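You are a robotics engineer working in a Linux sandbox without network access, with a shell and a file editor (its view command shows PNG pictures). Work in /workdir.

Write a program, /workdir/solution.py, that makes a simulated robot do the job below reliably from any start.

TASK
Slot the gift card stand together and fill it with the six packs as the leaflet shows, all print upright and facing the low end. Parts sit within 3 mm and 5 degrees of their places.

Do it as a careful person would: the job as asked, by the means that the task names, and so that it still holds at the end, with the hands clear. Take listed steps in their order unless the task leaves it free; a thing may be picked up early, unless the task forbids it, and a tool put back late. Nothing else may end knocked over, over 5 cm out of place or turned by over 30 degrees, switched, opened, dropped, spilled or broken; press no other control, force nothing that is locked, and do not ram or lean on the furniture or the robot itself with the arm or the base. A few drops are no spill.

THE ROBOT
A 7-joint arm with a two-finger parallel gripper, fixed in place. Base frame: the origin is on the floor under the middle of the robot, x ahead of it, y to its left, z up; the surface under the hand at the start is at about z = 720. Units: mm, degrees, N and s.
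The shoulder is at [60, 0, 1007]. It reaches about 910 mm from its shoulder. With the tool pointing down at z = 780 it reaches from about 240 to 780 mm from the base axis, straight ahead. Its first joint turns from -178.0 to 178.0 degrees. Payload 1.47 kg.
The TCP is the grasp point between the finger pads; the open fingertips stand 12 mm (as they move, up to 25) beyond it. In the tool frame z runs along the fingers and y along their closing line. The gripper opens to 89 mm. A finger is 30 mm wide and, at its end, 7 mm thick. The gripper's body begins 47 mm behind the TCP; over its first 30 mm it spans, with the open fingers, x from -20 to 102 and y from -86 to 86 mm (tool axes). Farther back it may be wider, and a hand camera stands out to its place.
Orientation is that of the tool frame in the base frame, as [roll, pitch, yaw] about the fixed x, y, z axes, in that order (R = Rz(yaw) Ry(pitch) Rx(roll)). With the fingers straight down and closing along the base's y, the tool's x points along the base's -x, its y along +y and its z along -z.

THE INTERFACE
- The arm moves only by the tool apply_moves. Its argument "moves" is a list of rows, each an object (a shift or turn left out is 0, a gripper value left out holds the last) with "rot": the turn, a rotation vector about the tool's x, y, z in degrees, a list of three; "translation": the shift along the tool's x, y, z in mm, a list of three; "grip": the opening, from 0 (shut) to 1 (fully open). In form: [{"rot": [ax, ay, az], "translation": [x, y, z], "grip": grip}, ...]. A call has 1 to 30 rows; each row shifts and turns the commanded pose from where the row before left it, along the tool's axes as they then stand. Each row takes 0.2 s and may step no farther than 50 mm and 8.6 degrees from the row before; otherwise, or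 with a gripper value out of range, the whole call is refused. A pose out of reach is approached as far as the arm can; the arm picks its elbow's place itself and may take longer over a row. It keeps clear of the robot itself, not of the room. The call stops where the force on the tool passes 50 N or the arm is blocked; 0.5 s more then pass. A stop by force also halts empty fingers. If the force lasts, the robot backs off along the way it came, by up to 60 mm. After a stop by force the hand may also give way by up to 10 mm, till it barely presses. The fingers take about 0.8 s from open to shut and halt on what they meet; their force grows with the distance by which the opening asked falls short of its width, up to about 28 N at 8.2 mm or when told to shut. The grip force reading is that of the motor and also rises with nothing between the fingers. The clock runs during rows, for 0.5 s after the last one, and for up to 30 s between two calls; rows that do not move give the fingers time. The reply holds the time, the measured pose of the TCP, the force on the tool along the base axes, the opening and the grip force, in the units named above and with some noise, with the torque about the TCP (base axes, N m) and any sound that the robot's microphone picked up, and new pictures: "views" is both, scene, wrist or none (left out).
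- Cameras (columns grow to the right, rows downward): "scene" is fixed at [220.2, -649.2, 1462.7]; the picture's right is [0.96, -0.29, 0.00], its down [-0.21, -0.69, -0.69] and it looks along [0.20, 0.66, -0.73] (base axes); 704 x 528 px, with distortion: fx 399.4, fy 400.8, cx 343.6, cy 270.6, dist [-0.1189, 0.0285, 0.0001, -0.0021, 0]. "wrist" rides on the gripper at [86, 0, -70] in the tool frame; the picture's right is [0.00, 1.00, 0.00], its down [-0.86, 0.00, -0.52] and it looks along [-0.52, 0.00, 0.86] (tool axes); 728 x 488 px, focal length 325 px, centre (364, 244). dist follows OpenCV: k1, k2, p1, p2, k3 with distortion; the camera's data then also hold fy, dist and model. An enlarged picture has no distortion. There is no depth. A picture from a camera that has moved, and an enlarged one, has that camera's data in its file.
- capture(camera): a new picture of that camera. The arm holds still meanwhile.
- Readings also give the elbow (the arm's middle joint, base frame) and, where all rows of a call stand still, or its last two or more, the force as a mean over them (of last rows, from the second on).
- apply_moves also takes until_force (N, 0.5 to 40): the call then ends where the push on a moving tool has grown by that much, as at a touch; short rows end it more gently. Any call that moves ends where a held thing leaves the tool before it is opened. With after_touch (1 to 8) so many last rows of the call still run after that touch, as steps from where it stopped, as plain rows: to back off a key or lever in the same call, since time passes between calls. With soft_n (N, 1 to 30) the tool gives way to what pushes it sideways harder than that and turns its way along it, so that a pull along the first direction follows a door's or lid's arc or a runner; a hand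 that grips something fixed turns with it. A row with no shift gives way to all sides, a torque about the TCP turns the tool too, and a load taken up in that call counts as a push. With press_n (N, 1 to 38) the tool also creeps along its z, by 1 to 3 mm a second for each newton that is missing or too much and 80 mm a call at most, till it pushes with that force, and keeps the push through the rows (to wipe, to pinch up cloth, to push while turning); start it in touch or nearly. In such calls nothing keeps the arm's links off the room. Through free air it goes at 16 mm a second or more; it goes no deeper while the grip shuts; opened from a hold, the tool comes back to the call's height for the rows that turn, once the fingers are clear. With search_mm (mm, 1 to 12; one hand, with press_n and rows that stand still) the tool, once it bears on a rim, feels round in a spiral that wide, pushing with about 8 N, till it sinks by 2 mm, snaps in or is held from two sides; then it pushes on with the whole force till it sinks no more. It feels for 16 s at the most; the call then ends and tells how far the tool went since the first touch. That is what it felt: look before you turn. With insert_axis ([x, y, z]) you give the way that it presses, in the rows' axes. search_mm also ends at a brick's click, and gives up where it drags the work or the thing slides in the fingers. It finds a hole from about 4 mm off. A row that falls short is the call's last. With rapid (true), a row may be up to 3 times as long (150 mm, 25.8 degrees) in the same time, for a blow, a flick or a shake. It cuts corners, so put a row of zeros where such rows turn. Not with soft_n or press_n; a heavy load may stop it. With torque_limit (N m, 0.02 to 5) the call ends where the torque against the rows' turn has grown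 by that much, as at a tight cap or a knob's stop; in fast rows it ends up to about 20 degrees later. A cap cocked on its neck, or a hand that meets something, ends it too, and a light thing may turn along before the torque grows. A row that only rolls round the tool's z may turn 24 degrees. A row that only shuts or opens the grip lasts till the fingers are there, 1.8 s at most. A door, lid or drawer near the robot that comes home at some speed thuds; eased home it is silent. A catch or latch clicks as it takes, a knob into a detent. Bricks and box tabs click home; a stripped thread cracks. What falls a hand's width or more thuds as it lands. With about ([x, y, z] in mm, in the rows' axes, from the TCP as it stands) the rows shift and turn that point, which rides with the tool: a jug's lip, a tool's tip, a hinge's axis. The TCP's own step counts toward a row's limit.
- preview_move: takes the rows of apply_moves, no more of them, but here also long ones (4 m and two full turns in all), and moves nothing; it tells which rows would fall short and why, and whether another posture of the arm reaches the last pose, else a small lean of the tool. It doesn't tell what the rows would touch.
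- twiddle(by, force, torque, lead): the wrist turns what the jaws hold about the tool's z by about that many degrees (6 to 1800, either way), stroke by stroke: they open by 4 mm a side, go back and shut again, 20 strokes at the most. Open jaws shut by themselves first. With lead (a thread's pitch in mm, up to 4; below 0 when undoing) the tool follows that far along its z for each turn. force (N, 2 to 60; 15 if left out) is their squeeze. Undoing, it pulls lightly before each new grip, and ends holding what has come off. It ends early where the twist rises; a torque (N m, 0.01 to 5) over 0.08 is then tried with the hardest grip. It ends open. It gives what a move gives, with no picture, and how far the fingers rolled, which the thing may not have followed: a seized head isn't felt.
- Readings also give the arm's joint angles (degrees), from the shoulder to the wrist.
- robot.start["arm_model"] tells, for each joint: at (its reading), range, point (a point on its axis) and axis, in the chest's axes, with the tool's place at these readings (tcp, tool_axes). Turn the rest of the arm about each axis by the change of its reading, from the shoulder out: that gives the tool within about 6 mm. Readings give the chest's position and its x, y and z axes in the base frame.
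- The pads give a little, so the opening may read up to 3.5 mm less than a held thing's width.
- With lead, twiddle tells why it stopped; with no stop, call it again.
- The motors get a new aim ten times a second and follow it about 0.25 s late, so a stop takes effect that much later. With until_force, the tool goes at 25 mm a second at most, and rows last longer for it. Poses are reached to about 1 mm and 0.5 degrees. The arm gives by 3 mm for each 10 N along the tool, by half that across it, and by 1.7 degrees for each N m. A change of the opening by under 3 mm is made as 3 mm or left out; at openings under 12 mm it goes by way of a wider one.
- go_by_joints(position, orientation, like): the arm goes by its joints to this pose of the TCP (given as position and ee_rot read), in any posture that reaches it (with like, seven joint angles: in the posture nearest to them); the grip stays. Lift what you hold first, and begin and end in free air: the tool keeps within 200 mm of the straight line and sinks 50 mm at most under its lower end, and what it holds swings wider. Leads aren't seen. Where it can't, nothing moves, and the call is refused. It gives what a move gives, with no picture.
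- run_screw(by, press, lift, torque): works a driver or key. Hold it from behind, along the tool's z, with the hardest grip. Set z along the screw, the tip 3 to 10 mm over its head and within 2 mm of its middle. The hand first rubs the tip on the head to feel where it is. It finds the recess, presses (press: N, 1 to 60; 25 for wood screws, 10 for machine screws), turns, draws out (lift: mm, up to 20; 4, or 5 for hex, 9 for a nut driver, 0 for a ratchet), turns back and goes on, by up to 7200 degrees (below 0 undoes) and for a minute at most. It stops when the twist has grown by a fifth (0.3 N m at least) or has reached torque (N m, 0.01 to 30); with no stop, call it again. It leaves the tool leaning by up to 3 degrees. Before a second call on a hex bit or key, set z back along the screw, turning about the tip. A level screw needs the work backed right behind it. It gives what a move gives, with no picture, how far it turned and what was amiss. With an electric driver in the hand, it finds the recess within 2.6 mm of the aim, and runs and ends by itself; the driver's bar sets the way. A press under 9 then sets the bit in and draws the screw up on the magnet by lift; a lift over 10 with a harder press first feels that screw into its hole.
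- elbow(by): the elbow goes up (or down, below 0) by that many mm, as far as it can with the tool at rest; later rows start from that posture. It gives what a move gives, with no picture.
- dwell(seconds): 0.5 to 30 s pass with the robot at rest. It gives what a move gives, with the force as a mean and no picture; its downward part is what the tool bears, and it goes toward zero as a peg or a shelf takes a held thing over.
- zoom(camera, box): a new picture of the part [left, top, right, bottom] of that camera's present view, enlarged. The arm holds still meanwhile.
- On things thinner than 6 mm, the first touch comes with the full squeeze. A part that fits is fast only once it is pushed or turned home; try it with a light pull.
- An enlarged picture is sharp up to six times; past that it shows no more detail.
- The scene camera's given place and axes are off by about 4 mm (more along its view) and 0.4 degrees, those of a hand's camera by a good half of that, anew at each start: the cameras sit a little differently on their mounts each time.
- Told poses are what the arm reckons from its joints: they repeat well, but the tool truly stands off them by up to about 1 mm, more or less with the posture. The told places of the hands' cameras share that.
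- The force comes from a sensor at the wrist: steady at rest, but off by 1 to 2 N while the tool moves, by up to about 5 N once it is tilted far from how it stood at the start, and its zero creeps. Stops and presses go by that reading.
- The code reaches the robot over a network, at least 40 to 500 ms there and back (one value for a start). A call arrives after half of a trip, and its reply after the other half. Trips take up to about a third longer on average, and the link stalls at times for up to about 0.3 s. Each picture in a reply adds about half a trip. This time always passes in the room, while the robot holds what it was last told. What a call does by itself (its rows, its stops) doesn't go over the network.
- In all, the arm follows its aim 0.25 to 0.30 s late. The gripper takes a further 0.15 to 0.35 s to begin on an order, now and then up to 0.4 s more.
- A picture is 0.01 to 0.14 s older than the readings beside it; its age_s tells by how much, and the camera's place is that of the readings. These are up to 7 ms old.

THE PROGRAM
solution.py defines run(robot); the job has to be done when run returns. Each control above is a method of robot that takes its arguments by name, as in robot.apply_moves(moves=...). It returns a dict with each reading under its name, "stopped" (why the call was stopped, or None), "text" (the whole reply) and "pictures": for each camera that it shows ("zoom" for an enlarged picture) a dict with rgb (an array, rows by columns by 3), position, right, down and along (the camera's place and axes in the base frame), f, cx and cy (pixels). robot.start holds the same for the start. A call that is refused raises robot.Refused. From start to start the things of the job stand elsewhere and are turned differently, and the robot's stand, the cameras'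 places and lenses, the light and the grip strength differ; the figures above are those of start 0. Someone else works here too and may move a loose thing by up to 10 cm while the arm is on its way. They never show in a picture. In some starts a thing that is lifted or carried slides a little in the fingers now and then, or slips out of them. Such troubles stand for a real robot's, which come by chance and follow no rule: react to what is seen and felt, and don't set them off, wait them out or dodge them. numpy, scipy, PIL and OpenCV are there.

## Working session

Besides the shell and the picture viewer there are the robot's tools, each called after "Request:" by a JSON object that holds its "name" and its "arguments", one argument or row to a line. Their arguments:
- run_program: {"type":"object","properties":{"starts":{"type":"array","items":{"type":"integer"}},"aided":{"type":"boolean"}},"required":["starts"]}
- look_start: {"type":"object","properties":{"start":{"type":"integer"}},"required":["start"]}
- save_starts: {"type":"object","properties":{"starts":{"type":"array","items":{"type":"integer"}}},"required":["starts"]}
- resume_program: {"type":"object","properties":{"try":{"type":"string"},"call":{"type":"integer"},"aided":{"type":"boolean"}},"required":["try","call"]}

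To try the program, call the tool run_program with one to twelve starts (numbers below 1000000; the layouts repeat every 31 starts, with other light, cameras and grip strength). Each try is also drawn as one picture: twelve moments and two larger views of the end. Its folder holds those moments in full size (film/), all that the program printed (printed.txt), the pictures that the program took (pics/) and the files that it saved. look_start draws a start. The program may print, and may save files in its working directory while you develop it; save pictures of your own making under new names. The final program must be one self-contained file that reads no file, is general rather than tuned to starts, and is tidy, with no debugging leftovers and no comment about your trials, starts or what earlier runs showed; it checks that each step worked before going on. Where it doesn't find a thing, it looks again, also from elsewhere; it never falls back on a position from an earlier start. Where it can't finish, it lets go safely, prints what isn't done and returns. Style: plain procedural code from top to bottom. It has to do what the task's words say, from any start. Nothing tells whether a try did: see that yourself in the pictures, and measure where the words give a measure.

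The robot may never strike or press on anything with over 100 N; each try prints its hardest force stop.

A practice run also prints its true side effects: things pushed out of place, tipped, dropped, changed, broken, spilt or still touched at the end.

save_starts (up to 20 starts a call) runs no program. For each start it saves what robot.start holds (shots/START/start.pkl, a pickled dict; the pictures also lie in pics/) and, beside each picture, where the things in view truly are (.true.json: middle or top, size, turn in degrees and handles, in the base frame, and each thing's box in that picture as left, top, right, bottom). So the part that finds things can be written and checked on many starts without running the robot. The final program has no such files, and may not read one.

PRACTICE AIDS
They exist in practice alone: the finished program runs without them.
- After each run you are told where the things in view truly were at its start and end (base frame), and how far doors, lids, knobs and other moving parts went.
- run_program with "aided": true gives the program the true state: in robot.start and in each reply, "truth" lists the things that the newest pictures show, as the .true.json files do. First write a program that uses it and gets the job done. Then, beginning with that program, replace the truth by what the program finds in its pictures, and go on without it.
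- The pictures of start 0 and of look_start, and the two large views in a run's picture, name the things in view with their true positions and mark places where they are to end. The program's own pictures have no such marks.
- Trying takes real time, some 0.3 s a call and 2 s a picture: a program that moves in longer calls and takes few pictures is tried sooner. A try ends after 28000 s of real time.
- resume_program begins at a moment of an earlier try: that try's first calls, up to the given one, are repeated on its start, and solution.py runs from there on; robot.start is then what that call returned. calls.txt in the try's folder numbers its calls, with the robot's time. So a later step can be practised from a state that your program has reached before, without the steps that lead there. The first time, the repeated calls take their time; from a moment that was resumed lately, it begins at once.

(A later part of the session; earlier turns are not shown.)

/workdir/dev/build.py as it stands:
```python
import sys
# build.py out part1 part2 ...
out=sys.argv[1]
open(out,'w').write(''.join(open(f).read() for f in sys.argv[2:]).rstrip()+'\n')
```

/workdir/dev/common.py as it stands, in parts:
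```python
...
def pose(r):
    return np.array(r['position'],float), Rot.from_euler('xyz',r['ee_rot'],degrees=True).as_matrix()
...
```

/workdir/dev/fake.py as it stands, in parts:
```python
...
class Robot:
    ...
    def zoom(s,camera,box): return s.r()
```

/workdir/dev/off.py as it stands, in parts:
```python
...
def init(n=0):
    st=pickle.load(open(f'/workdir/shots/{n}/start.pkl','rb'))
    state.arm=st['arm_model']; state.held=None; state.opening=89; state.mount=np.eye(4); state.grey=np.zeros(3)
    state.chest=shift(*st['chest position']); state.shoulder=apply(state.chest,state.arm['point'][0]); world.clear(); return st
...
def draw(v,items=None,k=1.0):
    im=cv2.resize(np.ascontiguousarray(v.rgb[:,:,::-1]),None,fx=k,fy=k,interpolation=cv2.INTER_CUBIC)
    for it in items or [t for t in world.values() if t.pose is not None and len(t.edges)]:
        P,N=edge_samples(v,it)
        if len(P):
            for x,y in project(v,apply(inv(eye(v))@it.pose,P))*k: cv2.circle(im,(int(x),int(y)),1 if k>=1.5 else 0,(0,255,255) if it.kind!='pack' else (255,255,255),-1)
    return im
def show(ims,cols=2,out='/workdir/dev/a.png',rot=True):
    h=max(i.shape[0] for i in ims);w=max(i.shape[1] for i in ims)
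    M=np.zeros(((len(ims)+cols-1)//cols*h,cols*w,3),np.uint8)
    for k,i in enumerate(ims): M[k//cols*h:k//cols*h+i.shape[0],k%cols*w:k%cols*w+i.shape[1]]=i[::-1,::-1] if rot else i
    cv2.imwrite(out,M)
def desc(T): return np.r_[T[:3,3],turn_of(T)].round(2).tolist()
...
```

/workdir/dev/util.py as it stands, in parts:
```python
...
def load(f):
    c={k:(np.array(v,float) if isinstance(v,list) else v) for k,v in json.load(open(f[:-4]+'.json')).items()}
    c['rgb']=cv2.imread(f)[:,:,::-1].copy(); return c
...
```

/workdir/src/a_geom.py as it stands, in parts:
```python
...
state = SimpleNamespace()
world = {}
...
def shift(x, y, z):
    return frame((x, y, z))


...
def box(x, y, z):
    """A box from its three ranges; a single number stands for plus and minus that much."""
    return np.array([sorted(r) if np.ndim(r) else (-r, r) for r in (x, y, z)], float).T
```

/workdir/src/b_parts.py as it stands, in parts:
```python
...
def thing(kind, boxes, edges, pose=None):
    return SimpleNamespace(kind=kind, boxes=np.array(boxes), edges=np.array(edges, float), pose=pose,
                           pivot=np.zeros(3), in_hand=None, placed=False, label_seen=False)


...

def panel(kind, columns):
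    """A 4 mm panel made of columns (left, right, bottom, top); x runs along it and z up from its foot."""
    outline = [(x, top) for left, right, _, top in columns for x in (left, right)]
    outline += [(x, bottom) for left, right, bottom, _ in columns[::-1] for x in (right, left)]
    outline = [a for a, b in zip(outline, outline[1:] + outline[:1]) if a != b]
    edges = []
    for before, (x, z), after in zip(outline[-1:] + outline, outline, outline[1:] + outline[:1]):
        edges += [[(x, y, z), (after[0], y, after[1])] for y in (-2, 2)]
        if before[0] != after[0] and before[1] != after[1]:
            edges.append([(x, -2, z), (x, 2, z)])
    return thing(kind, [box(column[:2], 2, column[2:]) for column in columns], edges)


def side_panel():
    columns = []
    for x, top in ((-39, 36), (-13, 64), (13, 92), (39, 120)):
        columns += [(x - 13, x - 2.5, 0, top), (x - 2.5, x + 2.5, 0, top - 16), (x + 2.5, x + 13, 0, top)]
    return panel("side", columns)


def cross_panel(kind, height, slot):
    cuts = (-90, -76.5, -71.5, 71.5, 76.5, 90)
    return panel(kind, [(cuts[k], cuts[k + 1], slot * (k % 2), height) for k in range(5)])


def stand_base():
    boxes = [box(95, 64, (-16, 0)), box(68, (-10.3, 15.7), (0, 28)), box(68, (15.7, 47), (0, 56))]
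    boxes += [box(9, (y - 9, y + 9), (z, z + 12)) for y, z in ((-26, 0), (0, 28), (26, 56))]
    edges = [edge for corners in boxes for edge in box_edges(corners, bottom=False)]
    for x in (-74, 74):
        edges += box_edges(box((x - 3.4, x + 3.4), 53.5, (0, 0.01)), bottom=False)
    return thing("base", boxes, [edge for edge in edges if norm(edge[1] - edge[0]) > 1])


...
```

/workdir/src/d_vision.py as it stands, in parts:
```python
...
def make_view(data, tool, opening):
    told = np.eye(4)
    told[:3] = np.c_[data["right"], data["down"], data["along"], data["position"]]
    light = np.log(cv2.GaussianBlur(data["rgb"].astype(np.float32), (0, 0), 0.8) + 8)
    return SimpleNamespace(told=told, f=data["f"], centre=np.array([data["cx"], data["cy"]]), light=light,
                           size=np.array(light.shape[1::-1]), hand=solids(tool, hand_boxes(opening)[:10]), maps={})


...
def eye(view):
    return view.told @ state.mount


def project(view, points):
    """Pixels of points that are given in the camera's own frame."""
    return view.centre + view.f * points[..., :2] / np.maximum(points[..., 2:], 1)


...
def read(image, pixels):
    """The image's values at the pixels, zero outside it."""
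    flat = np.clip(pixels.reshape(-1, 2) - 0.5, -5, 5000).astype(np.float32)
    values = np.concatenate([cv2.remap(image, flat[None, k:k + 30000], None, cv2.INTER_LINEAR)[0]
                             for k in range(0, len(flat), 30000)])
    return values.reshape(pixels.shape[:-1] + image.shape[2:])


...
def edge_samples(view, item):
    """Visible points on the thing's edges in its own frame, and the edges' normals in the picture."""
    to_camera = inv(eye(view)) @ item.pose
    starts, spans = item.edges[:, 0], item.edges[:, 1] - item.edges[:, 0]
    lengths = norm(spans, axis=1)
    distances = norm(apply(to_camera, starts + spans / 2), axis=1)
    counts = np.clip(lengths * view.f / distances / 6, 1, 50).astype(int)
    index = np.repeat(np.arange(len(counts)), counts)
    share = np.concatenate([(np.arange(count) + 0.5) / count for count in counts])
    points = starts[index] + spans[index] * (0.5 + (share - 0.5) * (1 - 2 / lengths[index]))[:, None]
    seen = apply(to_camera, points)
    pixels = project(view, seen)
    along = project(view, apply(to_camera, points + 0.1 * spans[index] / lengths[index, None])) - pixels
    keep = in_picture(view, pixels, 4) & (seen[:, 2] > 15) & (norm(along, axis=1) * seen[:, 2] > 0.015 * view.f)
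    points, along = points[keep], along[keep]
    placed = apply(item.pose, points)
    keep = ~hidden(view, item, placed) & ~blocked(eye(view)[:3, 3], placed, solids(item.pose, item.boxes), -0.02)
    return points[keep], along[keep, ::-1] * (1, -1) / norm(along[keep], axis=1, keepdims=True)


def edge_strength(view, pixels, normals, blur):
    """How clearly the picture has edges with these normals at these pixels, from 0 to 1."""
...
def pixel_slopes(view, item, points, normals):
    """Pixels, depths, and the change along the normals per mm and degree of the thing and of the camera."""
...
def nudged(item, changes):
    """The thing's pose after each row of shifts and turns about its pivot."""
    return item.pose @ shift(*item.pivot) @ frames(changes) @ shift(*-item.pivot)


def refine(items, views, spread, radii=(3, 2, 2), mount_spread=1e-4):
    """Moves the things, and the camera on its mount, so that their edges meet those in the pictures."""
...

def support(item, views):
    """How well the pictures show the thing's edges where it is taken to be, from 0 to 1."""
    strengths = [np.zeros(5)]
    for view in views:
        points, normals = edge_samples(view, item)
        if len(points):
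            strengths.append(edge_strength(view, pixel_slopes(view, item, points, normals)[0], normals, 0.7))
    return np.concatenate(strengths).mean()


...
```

```bash
cd /workdir; cat runs/012_start5/log.txt; ls runs/012_start5/pics | grep png | tr '\n' ' '
```

```text
  12.3 #5 board 0.64
  12.3 #5 base [np.float64(0.6), np.float64(0.77)]
  43.0 #16 mount [0.6 3.5 1.1] [0.21 -0.17 0.02] 5 0.79
  77.2 #30 left side 0.58 [129.0, -38.7, 0.0] [0.1, 0.1, 90.0]
  77.2 #30 right side 0.56 [175.2, -38.6, 0.0] [0.2, 0.2, 89.8]
  77.2 #30 front 0.72 [221.3, -38.7, 0.0] [0.1, -0.1, -90.2]
  77.2 #30 front divider 0.72 [267.4, -38.4, 0.0] [0.1, -0.1, -89.8]
  77.2 #30 back divider 0.67 [313.6, -38.0, -0.0] [0.0, -0.0, -89.9]
  77.2 #30 header 0.69 [359.9, -37.6, -0.0] [0.3, -0.3, -90.0]
  77.2 #30 leaflet 0.64 [-182 268 -3] [-0.1 -0 5.7]
  77.2 #30 purple 0.75
  77.2 #30 teal 0.75
  77.2 #30 orange 0.73
  77.2 #30 green 0.82
  77.2 #30 red 0.69
  77.2 #30 blue 0.76
  77.2 #30 print purple [0 0 nan nan] 2 False
  77.2 #30 purple [-323.4, -104.1, 42.0] [-0.8, 0.2, -57.4]
  77.2 #30 print teal [nan nan 1 0.62] 2 True
  77.2 #30 teal [-178.3, 67.4, 42.0] [0.3, -0.2, 50.4]
  77.2 #30 print orange [0 0 1 0.64] 2 True
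  77.2 #30 orange [-212.7, -110.9, 42.5] [-0.4, 0.1, -55.6]
  77.2 #30 print green [0 0 nan nan] 2 False
  77.2 #30 green [-197.1, 171.2, 30.1] [-0.1, -1.6, 168.1]
  77.2 #30 print red [nan nan 1 0.25] 2 True
  77.2 #30 red [-72.3, 107.7, 41.3] [-0.4, -1.0, 62.4]
  77.2 #30 print blue [0 0 nan nan] 2 False
  77.2 #30 blue [-291.9, 89.4, 41.0] [0.0, 0.9, -83.8]
  77.2 #30 PART left side
  77.2 #30   option 9.43 13.59
 107.9 #35   rack 0.79 [2.22 -1.54 0.03] [-0.84 0.01 -0.42]
 114.2 #38   gripped 4.10 e[-0.0, -0.3, 0.8] r[0.2, 0.1, -0.0]
 114.2 #39   hold 0.79 [-1.33 -0.3 0] [0.2 -0.84 -0.09]
 140.0 #46   hold 0.72 [1.46 0.02 -0.86] [-0 1.14 -0.02]
 140.0 #46   base 0.77 [-0.19 0.74 0.27] [-0 -0.01 0.03]
 140.0 #46   hover e[0.7, 0.6, -0.7] r[-0.9, 0.2, 0.0] F[-0.2, -0.1, -0.3] T[0.0, -0.03, 0.0] w4.1 
 142.1 #48   hold 0.74 [0.18 -0.08 -0.11] [-0.11 -0.14 0.06]
 142.1 #48   base 0.79 [-0.1 -0 -0.21] [-0 -0.01 0]
 142.1 #48   hover e[-0.1, -0.2, 0.1] r[-0.1, -0.1, -0.0] F[0.0, -0.2, -0.1] T[0.02, 0.0, 0.0] w4.1 
 144.7 #49   stage e[0.4, 0.2, 0.0] r[-0.1, -0.2, -0.0] F[0.0, -0.0, -0.4] T[-0.01, -0.0, -0.0] w4.1 
 146.7 #50   down e[-0.3, 0.4, 0.1] r[0.4, 0.1, -0.0] F[-0.1, -0.0, -0.3] T[-0.01, -0.03, 0.02] w4.1 
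 146.7 #51   hold 0.72 [-1.43 -0.07 2.05] [-0.2 -0.73 0.01]
 146.7 #51   error [1.5 0.4 2.6]
 148.8 #52   released F[-0.2, 0.0, -0.1] T[-0.01, -0.04, 0.0] w14.0 
 157.5 #57   base 0.80 [0.24 -0.39 -0.24] [-0 -0.01 -0.04]
 157.5 #57   placed left side 0.70 [0.7, 1.0, 1.5] [0.6, -1.3, 0.6]
 157.5 #57 PART right side
 157.5 #57   option 40.00 13.59
 177.0 #62   rack 0.79 [2.24 -0.76 0.03] [-0.43 0.01 0.02]
 183.0 #65   gripped 4.10 e[0.0, 0.5, 0.4] r[0.3, -0.2, -0.2]
 183.0 #66   hold 0.79 [-0.76 -0.21 0.78] [0.3 -0.5 -0.18]
 188.9 #70   hold 0.70 [-2.02 -0.23 0.5] [-0.01 -2.35 0.12]
 188.9 #70   base 0.78 [0.49 0.63 0.37] [-0 0 -0.05]
 188.9 #70   hover e[-0.7, -3.3, 0.5] r[2.1, -0.0, 0.2] F[-0.1, -0.2, -0.3] T[0.02, 0.0, 0.0] w4.1 
 191.0 #72   hold 0.74 [2.56 0.36 -2.25] [0.02 3 0]
 191.0 #72   base 0.82 [-0.45 0.18 0.17] [-0 0 0.04]
 191.0 #72   hover e[0.5, 2.9, -3.1] r[-2.7, -0.0, 0.2] F[-0.3, -0.2, -0.3] T[0.02, -0.03, 0.0] w4.1 
 193.3 #73   stage e[0.0, -0.3, -0.1] r[-0.2, 0.1, -0.2] F[0.0, -0.1, -0.5] T[0.01, 0.01, 0.0] w4.1 
 195.3 #74   down e[-0.7, 0.1, 0.5] r[-0.2, 0.1, -0.1] F[0.1, 0.0, -0.1] T[0.06, 0.02, 0.01] w4.1 
 195.3 #75   hold 0.75 [0.24 -0.33 -0.15] [-0.05 0.2 0.14]
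 195.3 #75   error [0.5 0.4 0.9]
 197.5 #76   released F[0.1, -0.3, -0.1] T[0.03, -0.01, 0.01] w14.0 
 205.3 #81   base 0.80 [0.32 -0.24 -0.47] [-0 0.01 -0.02]
 205.3 #81   placed left side 0.63 [0.6, 1.9, 0.2] [1.0, -0.3, 0.2]
 205.3 #81   placed right side 0.76 [0.1, 0.9, -0.3] [0.4, 0.3, -0.1]
 205.3 #81 PART header
 205.3 #81   option 40.00 40.00
 212.8 #84   rack 0.76 [1.4 -0.94 0.08] [-0.66 0.01 0.17]
 218.9 #87   gripped 4.10 e[-0.2, 0.3, 0.5] r[0.1, -0.1, 0.3]
 218.9 #88   hold 0.78 [-0.73 0.06 1.49] [0.1 -0.56 -0.13]
 228.5 #92   hold 0.73 [0.67 -0.69 3.24] [-0.08 1.12 -0.04]
 228.5 #92   base 0.75 [-0.58 -0.61 0.27] [-0 0 0.1]
 228.5 #92   hover e[1.8, 0.4, 3.1] r[-0.0, 1.2, 0.1] F[0.0, -0.5, -0.7] T[0.05, -0.02, -0.02] w4.1 
 230.8 #94   hold 0.75 [-2.3 -0.01 1.71] [0.03 -1.4 -0.02]
 230.8 #94   base 0.75 [0.23 -0.23 0.24] [-0 0 0.06]
 230.8 #94   hover e[-3.0, -0.2, 1.7] r[-0.2, -1.6, -0.0] F[-0.3, -0.3, -0.6] T[0.03, -0.06, 0.0] w4.1 
 233.6 #95   stage e[0.1, 0.1, 0.2] r[0.1, 0.0, -0.0] F[-0.1, -0.6, -0.9] T[0.07, -0.02, -0.02] w4.1 
 241.4 #97   down e[-0.9, 0.9, 6.2] r[0.3, -0.2, -0.1] F[-1.3, -1.5, 8.0] T[-0.14, -0.07, -0.03] w4.1 
 241.4 #98   hold 0.77 [3.28 0.11 -0.95] [-0.4 -1.25 -0.02]
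 241.4 #98   error [5.9 1.2 6.5]
 249.0 #101   hold 0.76 [1.37 -0.15 3.44] [0.33 6.77 -0.14]
 249.0 #101   base 0.76 [0.48 0.03 0.37] [-0 0 0.01]
 249.0 #101   hover e[1.2, 0.4, 3.6] r[0.1, 6.6, -0.2] F[-0.2, -0.5, -0.7] T[0.04, -0.05, -0.02] w4.1 
 251.2 #103   hold 0.70 [0.74 0.32 -3.37] [-0.01 -3.38 0.14]
 251.2 #103   base 0.73 [-0.06 0.18 0.02] [-0 0 -0.07]
 251.2 #103   hover e[0.4, -0.6, -3.8] r[0.4, -3.2, -0.0] F[-0.1, -0.4, -0.7] T[0.02, -0.03, 0.0] w4.1 
 253.4 #104   stage e[0.3, -0.2, 0.1] r[-0.1, -0.0, -0.1] F[-0.4, -0.4, -0.7] T[0.04, -0.08, -0.01] w4.1 
 261.3 #106   down e[3.3, 0.5, 4.7] r[0.1, 0.4, 0.3] F[2.2, -0.5, 5.4] T[-0.06, 0.27, 0.02] w4.1 
 261.3 #107   hold 0.76 [0.59 -0.17 -0.83] [-0.09 -0.5 0.05]
 261.3 #107   error [4.2 0.7 4]
 269.0 #110   hold 0.73 [-1.21 -0.23 0.45] [0.12 1.41 -0.01]
 269.0 #110   base 0.74 [-0.24 -0.01 0.01] [-0 0 0.05]
 269.0 #110   hover e[-0.8, 0.2, -0.2] r[0.2, 1.5, -0.1] F[-0.1, -0.3, -0.6] T[0.02, -0.04, -0.02] w4.1 
 271.0 #112   hold 0.74 [-0.68 0.19 -0.17] [0.02 0.15 -0.01]
 271.0 #112   base 0.73 [0.12 0.01 0.08] [-0 0 -0.05]
 271.0 #112   hover e[-0.8, -0.3, 0.5] r[0.0, 0.1, -0.1] F[0.0, -0.4, -1.0] T[0.04, -0.01, -0.02] w4.1 
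 273.7 #113   stage e[0.1, 0.1, -0.4] r[-0.1, 0.0, 0.4] F[-0.2, -0.4, -0.9] T[0.04, -0.03, -0.01] w4.1 
 281.5 #115   down e[1.2, 0.7, 4.8] r[0.2, 0.4, 0.0] F[1.9, -1.1, 5.0] T[-0.05, 0.26, 0.03] w4.1 
 281.5 #116   hold 0.77 [1.88 0 1.33] [-0.23 -0.07 0.08]
 281.5 #116   error [3.2 0.8 6.9]
000_scene.png 000_wrist.png 004_zoom.png 006_zoom.png 009_zoom.png 011_zoom.png 016_zoom.png 018_zoom.png 021_zoom.png 023_zoom.png 026_zoom.png 028_zoom.png 034_zoom.png 037_zoom.png 039_zoom.png 047_zoom.png 052_zoom.png 063_zoom.png 065_zoom.png 069_zoom.png 072_zoom.png 076_zoom.png 083_zoom.png 087_zoom.png 092_zoom.png 094_zoom.png 097_zoom.png 101_zoom.png 104_zoom.png 108_zoom.png 112_zoom.png 117_zoom.png 119_zoom.png 124_zoom.png 127_zoom.png 129_zoom.png 134_zoom.png 138_zoom.png 140_zoom.png 144_zoom.png 
```

```bash
cd /workdir/dev; cat >> off.py <<'EOF'
_cache={}
def restore(run,num):
    """state as it was when call num (a zoom) was taken"""
    d=glob.glob(f'/workdir/runs/{run}*')[0]
    if d not in _cache: _cache[d]=(pickle.load(open(d+'/shots.pkl','rb')),sorted(glob.glob(d+'/pics/*zoom.png')))
    shots,fs=_cache[d]; keys=sorted(shots); sh=shots[num]; f=fs[keys.index(num)]
    if not hasattr(state,'arm'): init(int(d.split('start')[1])%31)
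    import copy
    world.clear(); world.update({k:SimpleNamespace(**copy.deepcopy(v)) for k,v in sh['world'].items()})
    state.mount=sh['mount'].copy(); state.tool=sh['tool']; state.grey=sh['grey']; state.held=world[sh['held'][0]] if sh['held'] else None
    state.reading={'grip_width':sh['width'],'t':0}; state.opening=sh['width']
    c=util.load(f); v=make_view(c,sh['tool'],max(0,sh['width'])); v.rgb=c['rgb']; v.truth=sh['truth']; v.name=os.path.basename(f); return v
def nums(run): 
    d=glob.glob(f'/workdir/runs/{run}*')[0]; return sorted(pickle.load(open(d+'/shots.pkl','rb')))
EOF
cat > t5.py <<'EOF'
from off import *
ims=[]
for n in (39,70,88,94):
    v=restore('012_start5',n); im=draw(v,[state.held],2.0); ims.append(im[:,478:978])
show(ims,4)
EOF
python3 t5.py
```

```text
(no output)
```

View /workdir/dev/a.png

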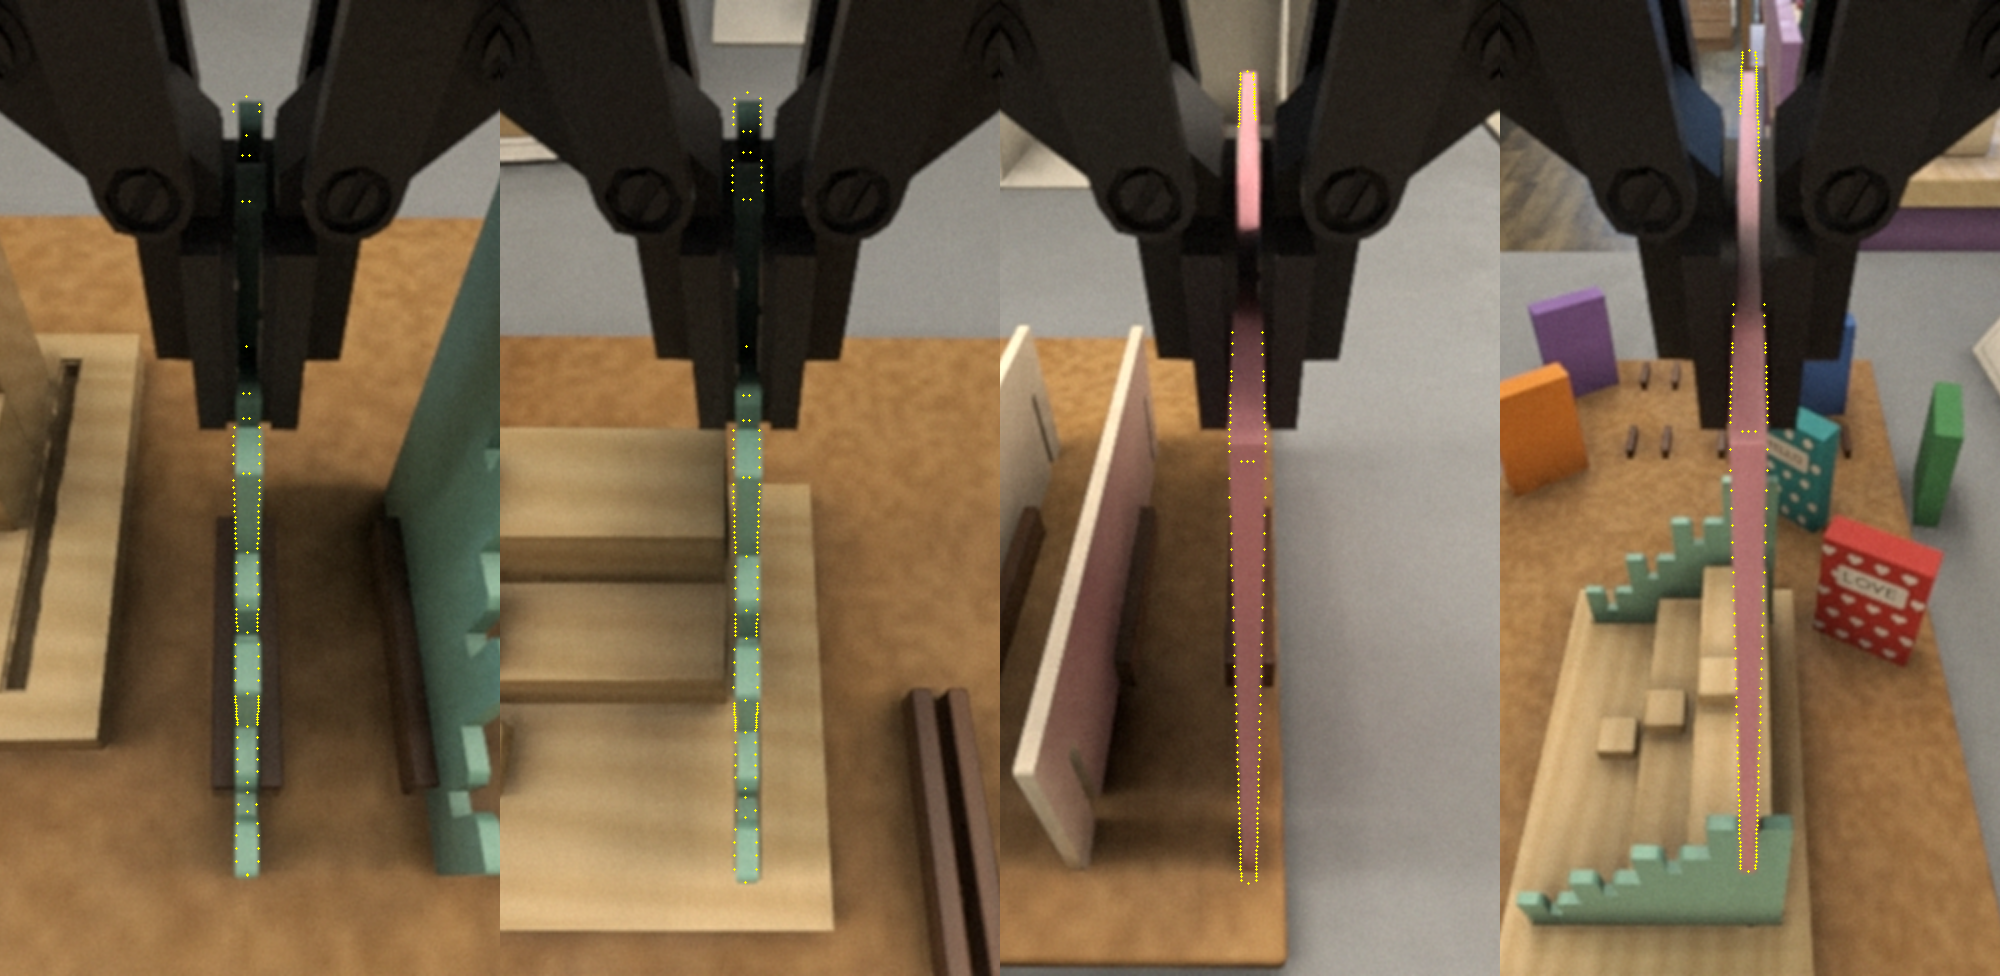

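```bash
cd /workdir/src && python3 - <<'EOF'
s=open('b_parts.py').read()
a=s.index("def panel("); b=s.index("def stand_base(")
s=s[:a]+'''def panel(kind, columns):
    """A 4 mm panel made of columns (left, right, bottom, top); x runs along it and z up from its foot."""
    points = [(x, top) for left, right, _, top in columns for x in (left, right)]
    points += [(x, bottom) for left, right, bottom, _ in columns[::-1] for x in (right, left)]
    points = np.array([a for a, b in zip(points, points[1:] + points[:1]) if a != b])
    before, after = points - np.roll(points, 1, 0), np.roll(points, -1, 0) - points
    chamfer = (norm(before, axis=1) == 2) & (norm(after, axis=1) == 2)
    outline = points[((before * after).sum(1) == 0) & ~chamfer]
    edges = []
    for (x, z), (next_x, next_z) in zip(outline, np.roll(outline, -1, 0)):
        edges += [[(x, y, z), (next_x, y, next_z)] for y in (-2, 2)] + [[(x, -2, z), (x, 2, z)]]
    return thing(kind, [box(column[:2], 2, column[2:]) for column in columns], edges)


def side_panel():
    cuts, depths = (-13, -4.5, -2.5, 2.5, 4.5, 13), (0, 2, 16, 2, 0)
    return panel("side", [(x + cuts[k], x + cuts[k + 1], 0, top - depths[k])
                          for x, top in ((-39, 36), (-13, 64), (13, 92), (39, 120)) for k in range(5)])


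def cross_panel(kind, height, slot):
    cuts, depths = (-90, -78.5, -76.5, -71.5, -69.5, 69.5, 71.5, 76.5, 78.5, 90), (0, 2, slot, 2)
    return panel(kind, [(cuts[k], cuts[k + 1], depths[k % 4], height) for k in range(9)])


'''+s[b:]
open('b_parts.py','w').write(s)
s=open('d_vision.py').read()
s=s.replace("counts = np.clip(lengths * view.f / distances / 6, 1, 50).astype(int)","counts = np.clip(lengths * view.f / distances / 6, 2, 50).astype(int)")
a=s.index("def support("); 
s=s[:a]+'''def weighted_samples(item, views, ranges):
    """Edge samples of each view, weighted by how much they tell about the shifts and turns in the ranges."""
    samples = [(view, *edge_samples(view, item)) for view in views]
    samples = [sample for sample in samples if len(sample[1])]
    slopes = [pixel_slopes(view, item, points, normals)[2] * ranges for view, points, normals in samples]
    spread = inv(sum(slope.T @ slope for slope in slopes) + 100 * np.eye(6))
    weights = [((slope @ spread) * slope).sum(1) ** 0.5 for slope in slopes]
    total = sum(weight.sum() for weight in weights) + 0.2
    return [(*sample, weight / total) for sample, weight in zip(samples, weights)]


def support(item, views, ranges=(3, 3, 3, 2, 2, 2)):
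    """How well the pictures show the thing's edges where it is taken to be, from 0 to 1."""
    return sum(edge_strength(view, pixel_slopes(view, item, points, normals)[0], normals, 0.7) @ weights
               for view, points, normals, weights in weighted_samples(item, views, ranges))


def locate(item, views, ranges, slack=(0.5, 0.5, 0.5, 0.3, 0.3, 0.3), budget=6000):
    """Searches the ranges (shifts and turns in the thing's own frame) for its edges. Returns the support."""
    ranges = np.array(ranges, float)
    samples = weighted_samples(item, views, ranges)
    if not samples:
        return 0.0
    rates = np.sqrt(sum(weights @ pixel_slopes(view, item, *rest)[2] ** 2 for view, *rest, weights in samples))
    for blur in (1, 1.5, 2, 3, 4, 6, 9, 13):
        counts = 2 * np.round(ranges * rates / (1.5 * blur)).astype(int) + 1
        if counts.prod() <= budget:
            break
    changes = np.array(list(product(*(np.linspace(-r, r, n) * (n > 1) for r, n in zip(ranges, counts)))))
    poses = nudged(item, changes)
    scores = np.zeros(len(poses))
    for (view, points, normals, weights), first in product(samples, range(0, len(poses), 2000)):
        every = 1 + len(points) // 300
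        to_camera = inv(eye(view)) @ poses[first:first + 2000]
        seen = points[::every] @ to_camera[:, :3, :3].transpose(0, 2, 1) + to_camera[:, None, :3, 3]
        strengths = edge_strength(view, project(view, seen), normals[::every], blur)
        scores[first:first + 2000] += strengths @ weights[::every] * every
    results = []
    while len(results) < 4 and scores.max() > 0:
        best = scores.argmax()
        scores[norm((changes - changes[best]) * rates, axis=1) < 2.5 * blur] = 0
        item.pose = poses[best]
        refine([item], views, np.maximum(ranges / 2, slack), [r for r in (13, 9, 6, 4, 3) if r <= 2 * blur + 1] + [2, 2])
        results.append((support(item, views, ranges), item.pose))
    best, item.pose = max(results, key=lambda result: result[0], default=(0.0, poses[len(poses) // 2]))
    return best


'''
open('d_vision.py','w').write(s)
EOF
cd ../dev; cat > t5.py <<'EOF'
from off import *
ims=[]
def upd():
    for n,t in world.items():
        if t.kind=='side': m=side_panel()
        elif t.kind in('header','divider','front'): m=cross_panel(t.kind,{'header':152,'divider':64,'front':36}[t.kind],12 if t.kind=='front' else 40)
        else: continue
        t.edges,t.boxes=m.edges,m.boxes
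for grp in ((39,46,48,51),(66,70,72,75),(88,92,94,98,101,103)):
  ref=None
  for n in grp:
    v=restore('012_start5',n); upd(); it=state.held
    if ref is None: ref=it.in_hand.copy()
    it.pose=state.tool@ref; across=np.array([0,1,0],bool); t=time.time()
    before=it.pose
    sc=locate(it,[v],np.r_[6*~across,7*across],np.r_[0.4*across,0.3*~across])
    print(n,round(sc,2),desc(shift(*-it.pivot)@inv(before)@it.pose@shift(*it.pivot)),round(time.time()-t,1))
    if n in (39,70,88,94): im=draw(v,[state.held],2.0); ims.append(im[:,578:878])
show(ims,4)
EOF
python3 t5.py
```

```text
39 0.74 [0.13, -0.35, -0.55, 0.22, 0.42, -0.12] 0.2
46 0.73 [-0.24, -0.27, 0.67, 0.16, 0.08, -0.11] 0.2
48 0.72 [1.16, -0.31, -2.13, 0.05, 0.87, -0.03] 0.2
51 0.75 [0.18, -0.38, -0.67, -0.1, 0.58, 0.04] 0.2
66 0.78 [0.33, -0.13, -0.86, 0.22, 0.39, -0.15] 0.2
70 0.73 [0.37, -0.39, -1.26, 0.19, 0.53, -0.1] 0.2
72 0.71 [-0.36, -0.08, 0.26, 0.25, 0.06, -0.1] 0.2
75 0.73 [0.3, -0.37, -0.6, 0.12, 0.49, 0.04] 0.2
88 0.7 [1.07, 0.07, 2.29, 0.08, -0.93, -0.11] 0.2
92 0.6 [0.62, -0.62, 3.93, -0.02, 0.95, -0.13] 0.2
94 0.72 [-2.31, -0.53, 0.35, -0.02, -0.06, -0.21] 0.2
98 0.67 [0.3, -0.42, 1.63, -0.42, -1.0, -0.27] 0.2
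101 0.65 [-2.17, -0.57, 0.38, -0.33, -0.07, 0.14] 0.2
103 0.75 [-0.74, -0.23, 0.98, -0.06, -0.4, -0.31] 0.2
```

View /workdir/dev/a.png

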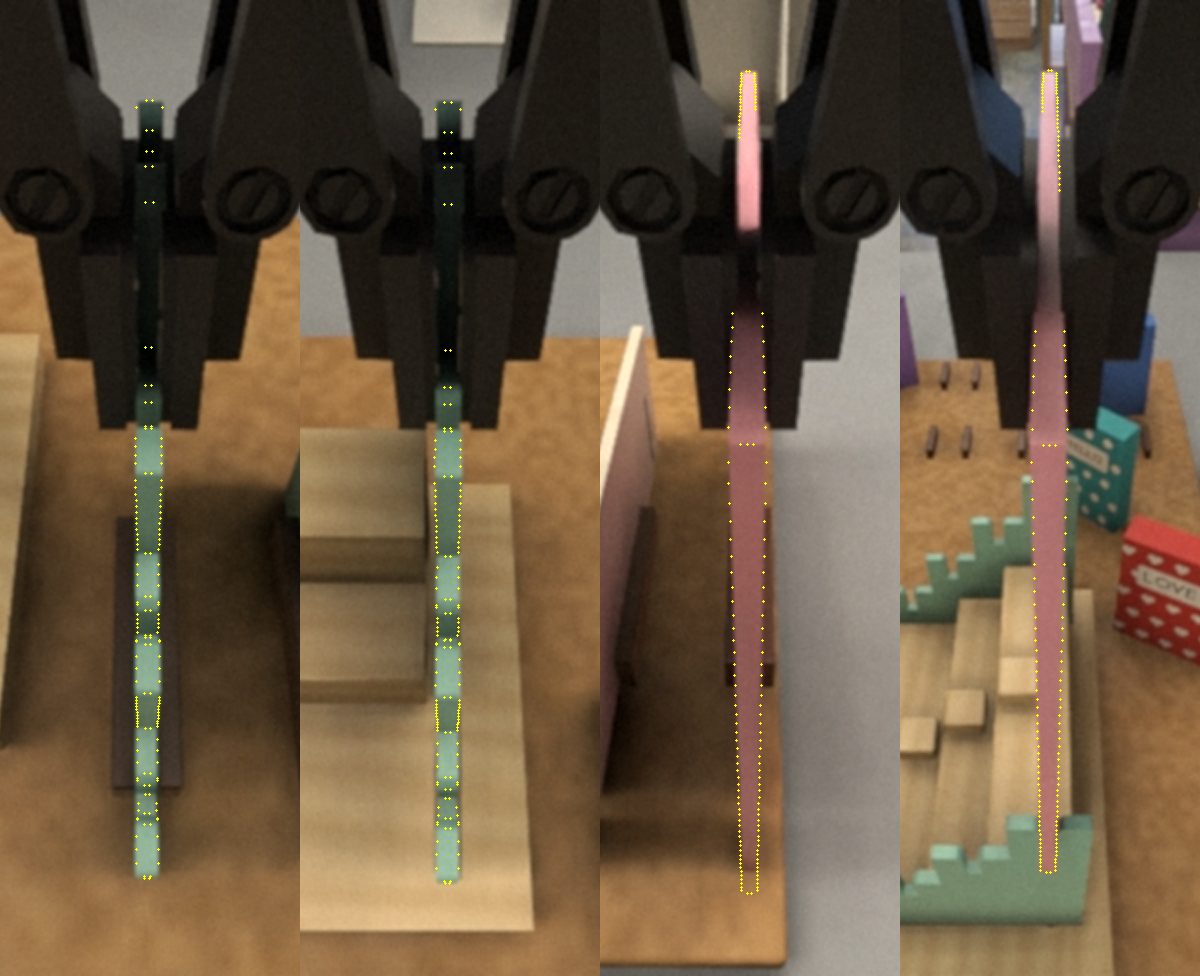

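```bash
cd /workdir; ls; ls src dev runs; wc -l src/*.py; cat dev/mk.sh
```

```text
__pycache__
dev
pics
runs
shots
solution.py
src
start0
dev:
a.png
b.png
build.py
c.png
col.py
common.py
efit.py
f1.py
f2.py
fake.py
h1.py
leaf.py
lg.py
m0.png
m1.png
mk.sh
mont.py
mount10.pkl
mount5.pkl
o1.py
off.py
survey.py
survey.txt
survey2.py
t1.py
t2.py
t3.py
t4.py
t5.py
util.py
views.pkl

runs:
002_start1
004_start0
005_start0
006_start0
007_start0
008_start0
009_start0
010_start0
010_start3
010_start5
010_start7
011_start10
011_start5
012_start5

src:
a_geom.py
b_parts.py
c_arm.py
d_vision.py
e_colour.py
f_survey.py
g_panels.py
h_run.py
x_collect.py
z_trace.py
   81 src/a_geom.py
   91 src/b_parts.py
  216 src/c_arm.py
  198 src/d_vision.py
  147 src/e_colour.py
  148 src/f_survey.py
  181 src/g_panels.py
   16 src/h_run.py
   49 src/x_collect.py
   41 src/z_trace.py
 1168 total
#!/bin/bash
cd /workdir; python3 dev/build.py solution.py src/[a-w]_*.py src/z_trace.py $@ && python3 -m py_compile solution.py && (python3 -m pyflakes solution.py 2>/dev/null | head); wc -l solution.py
```

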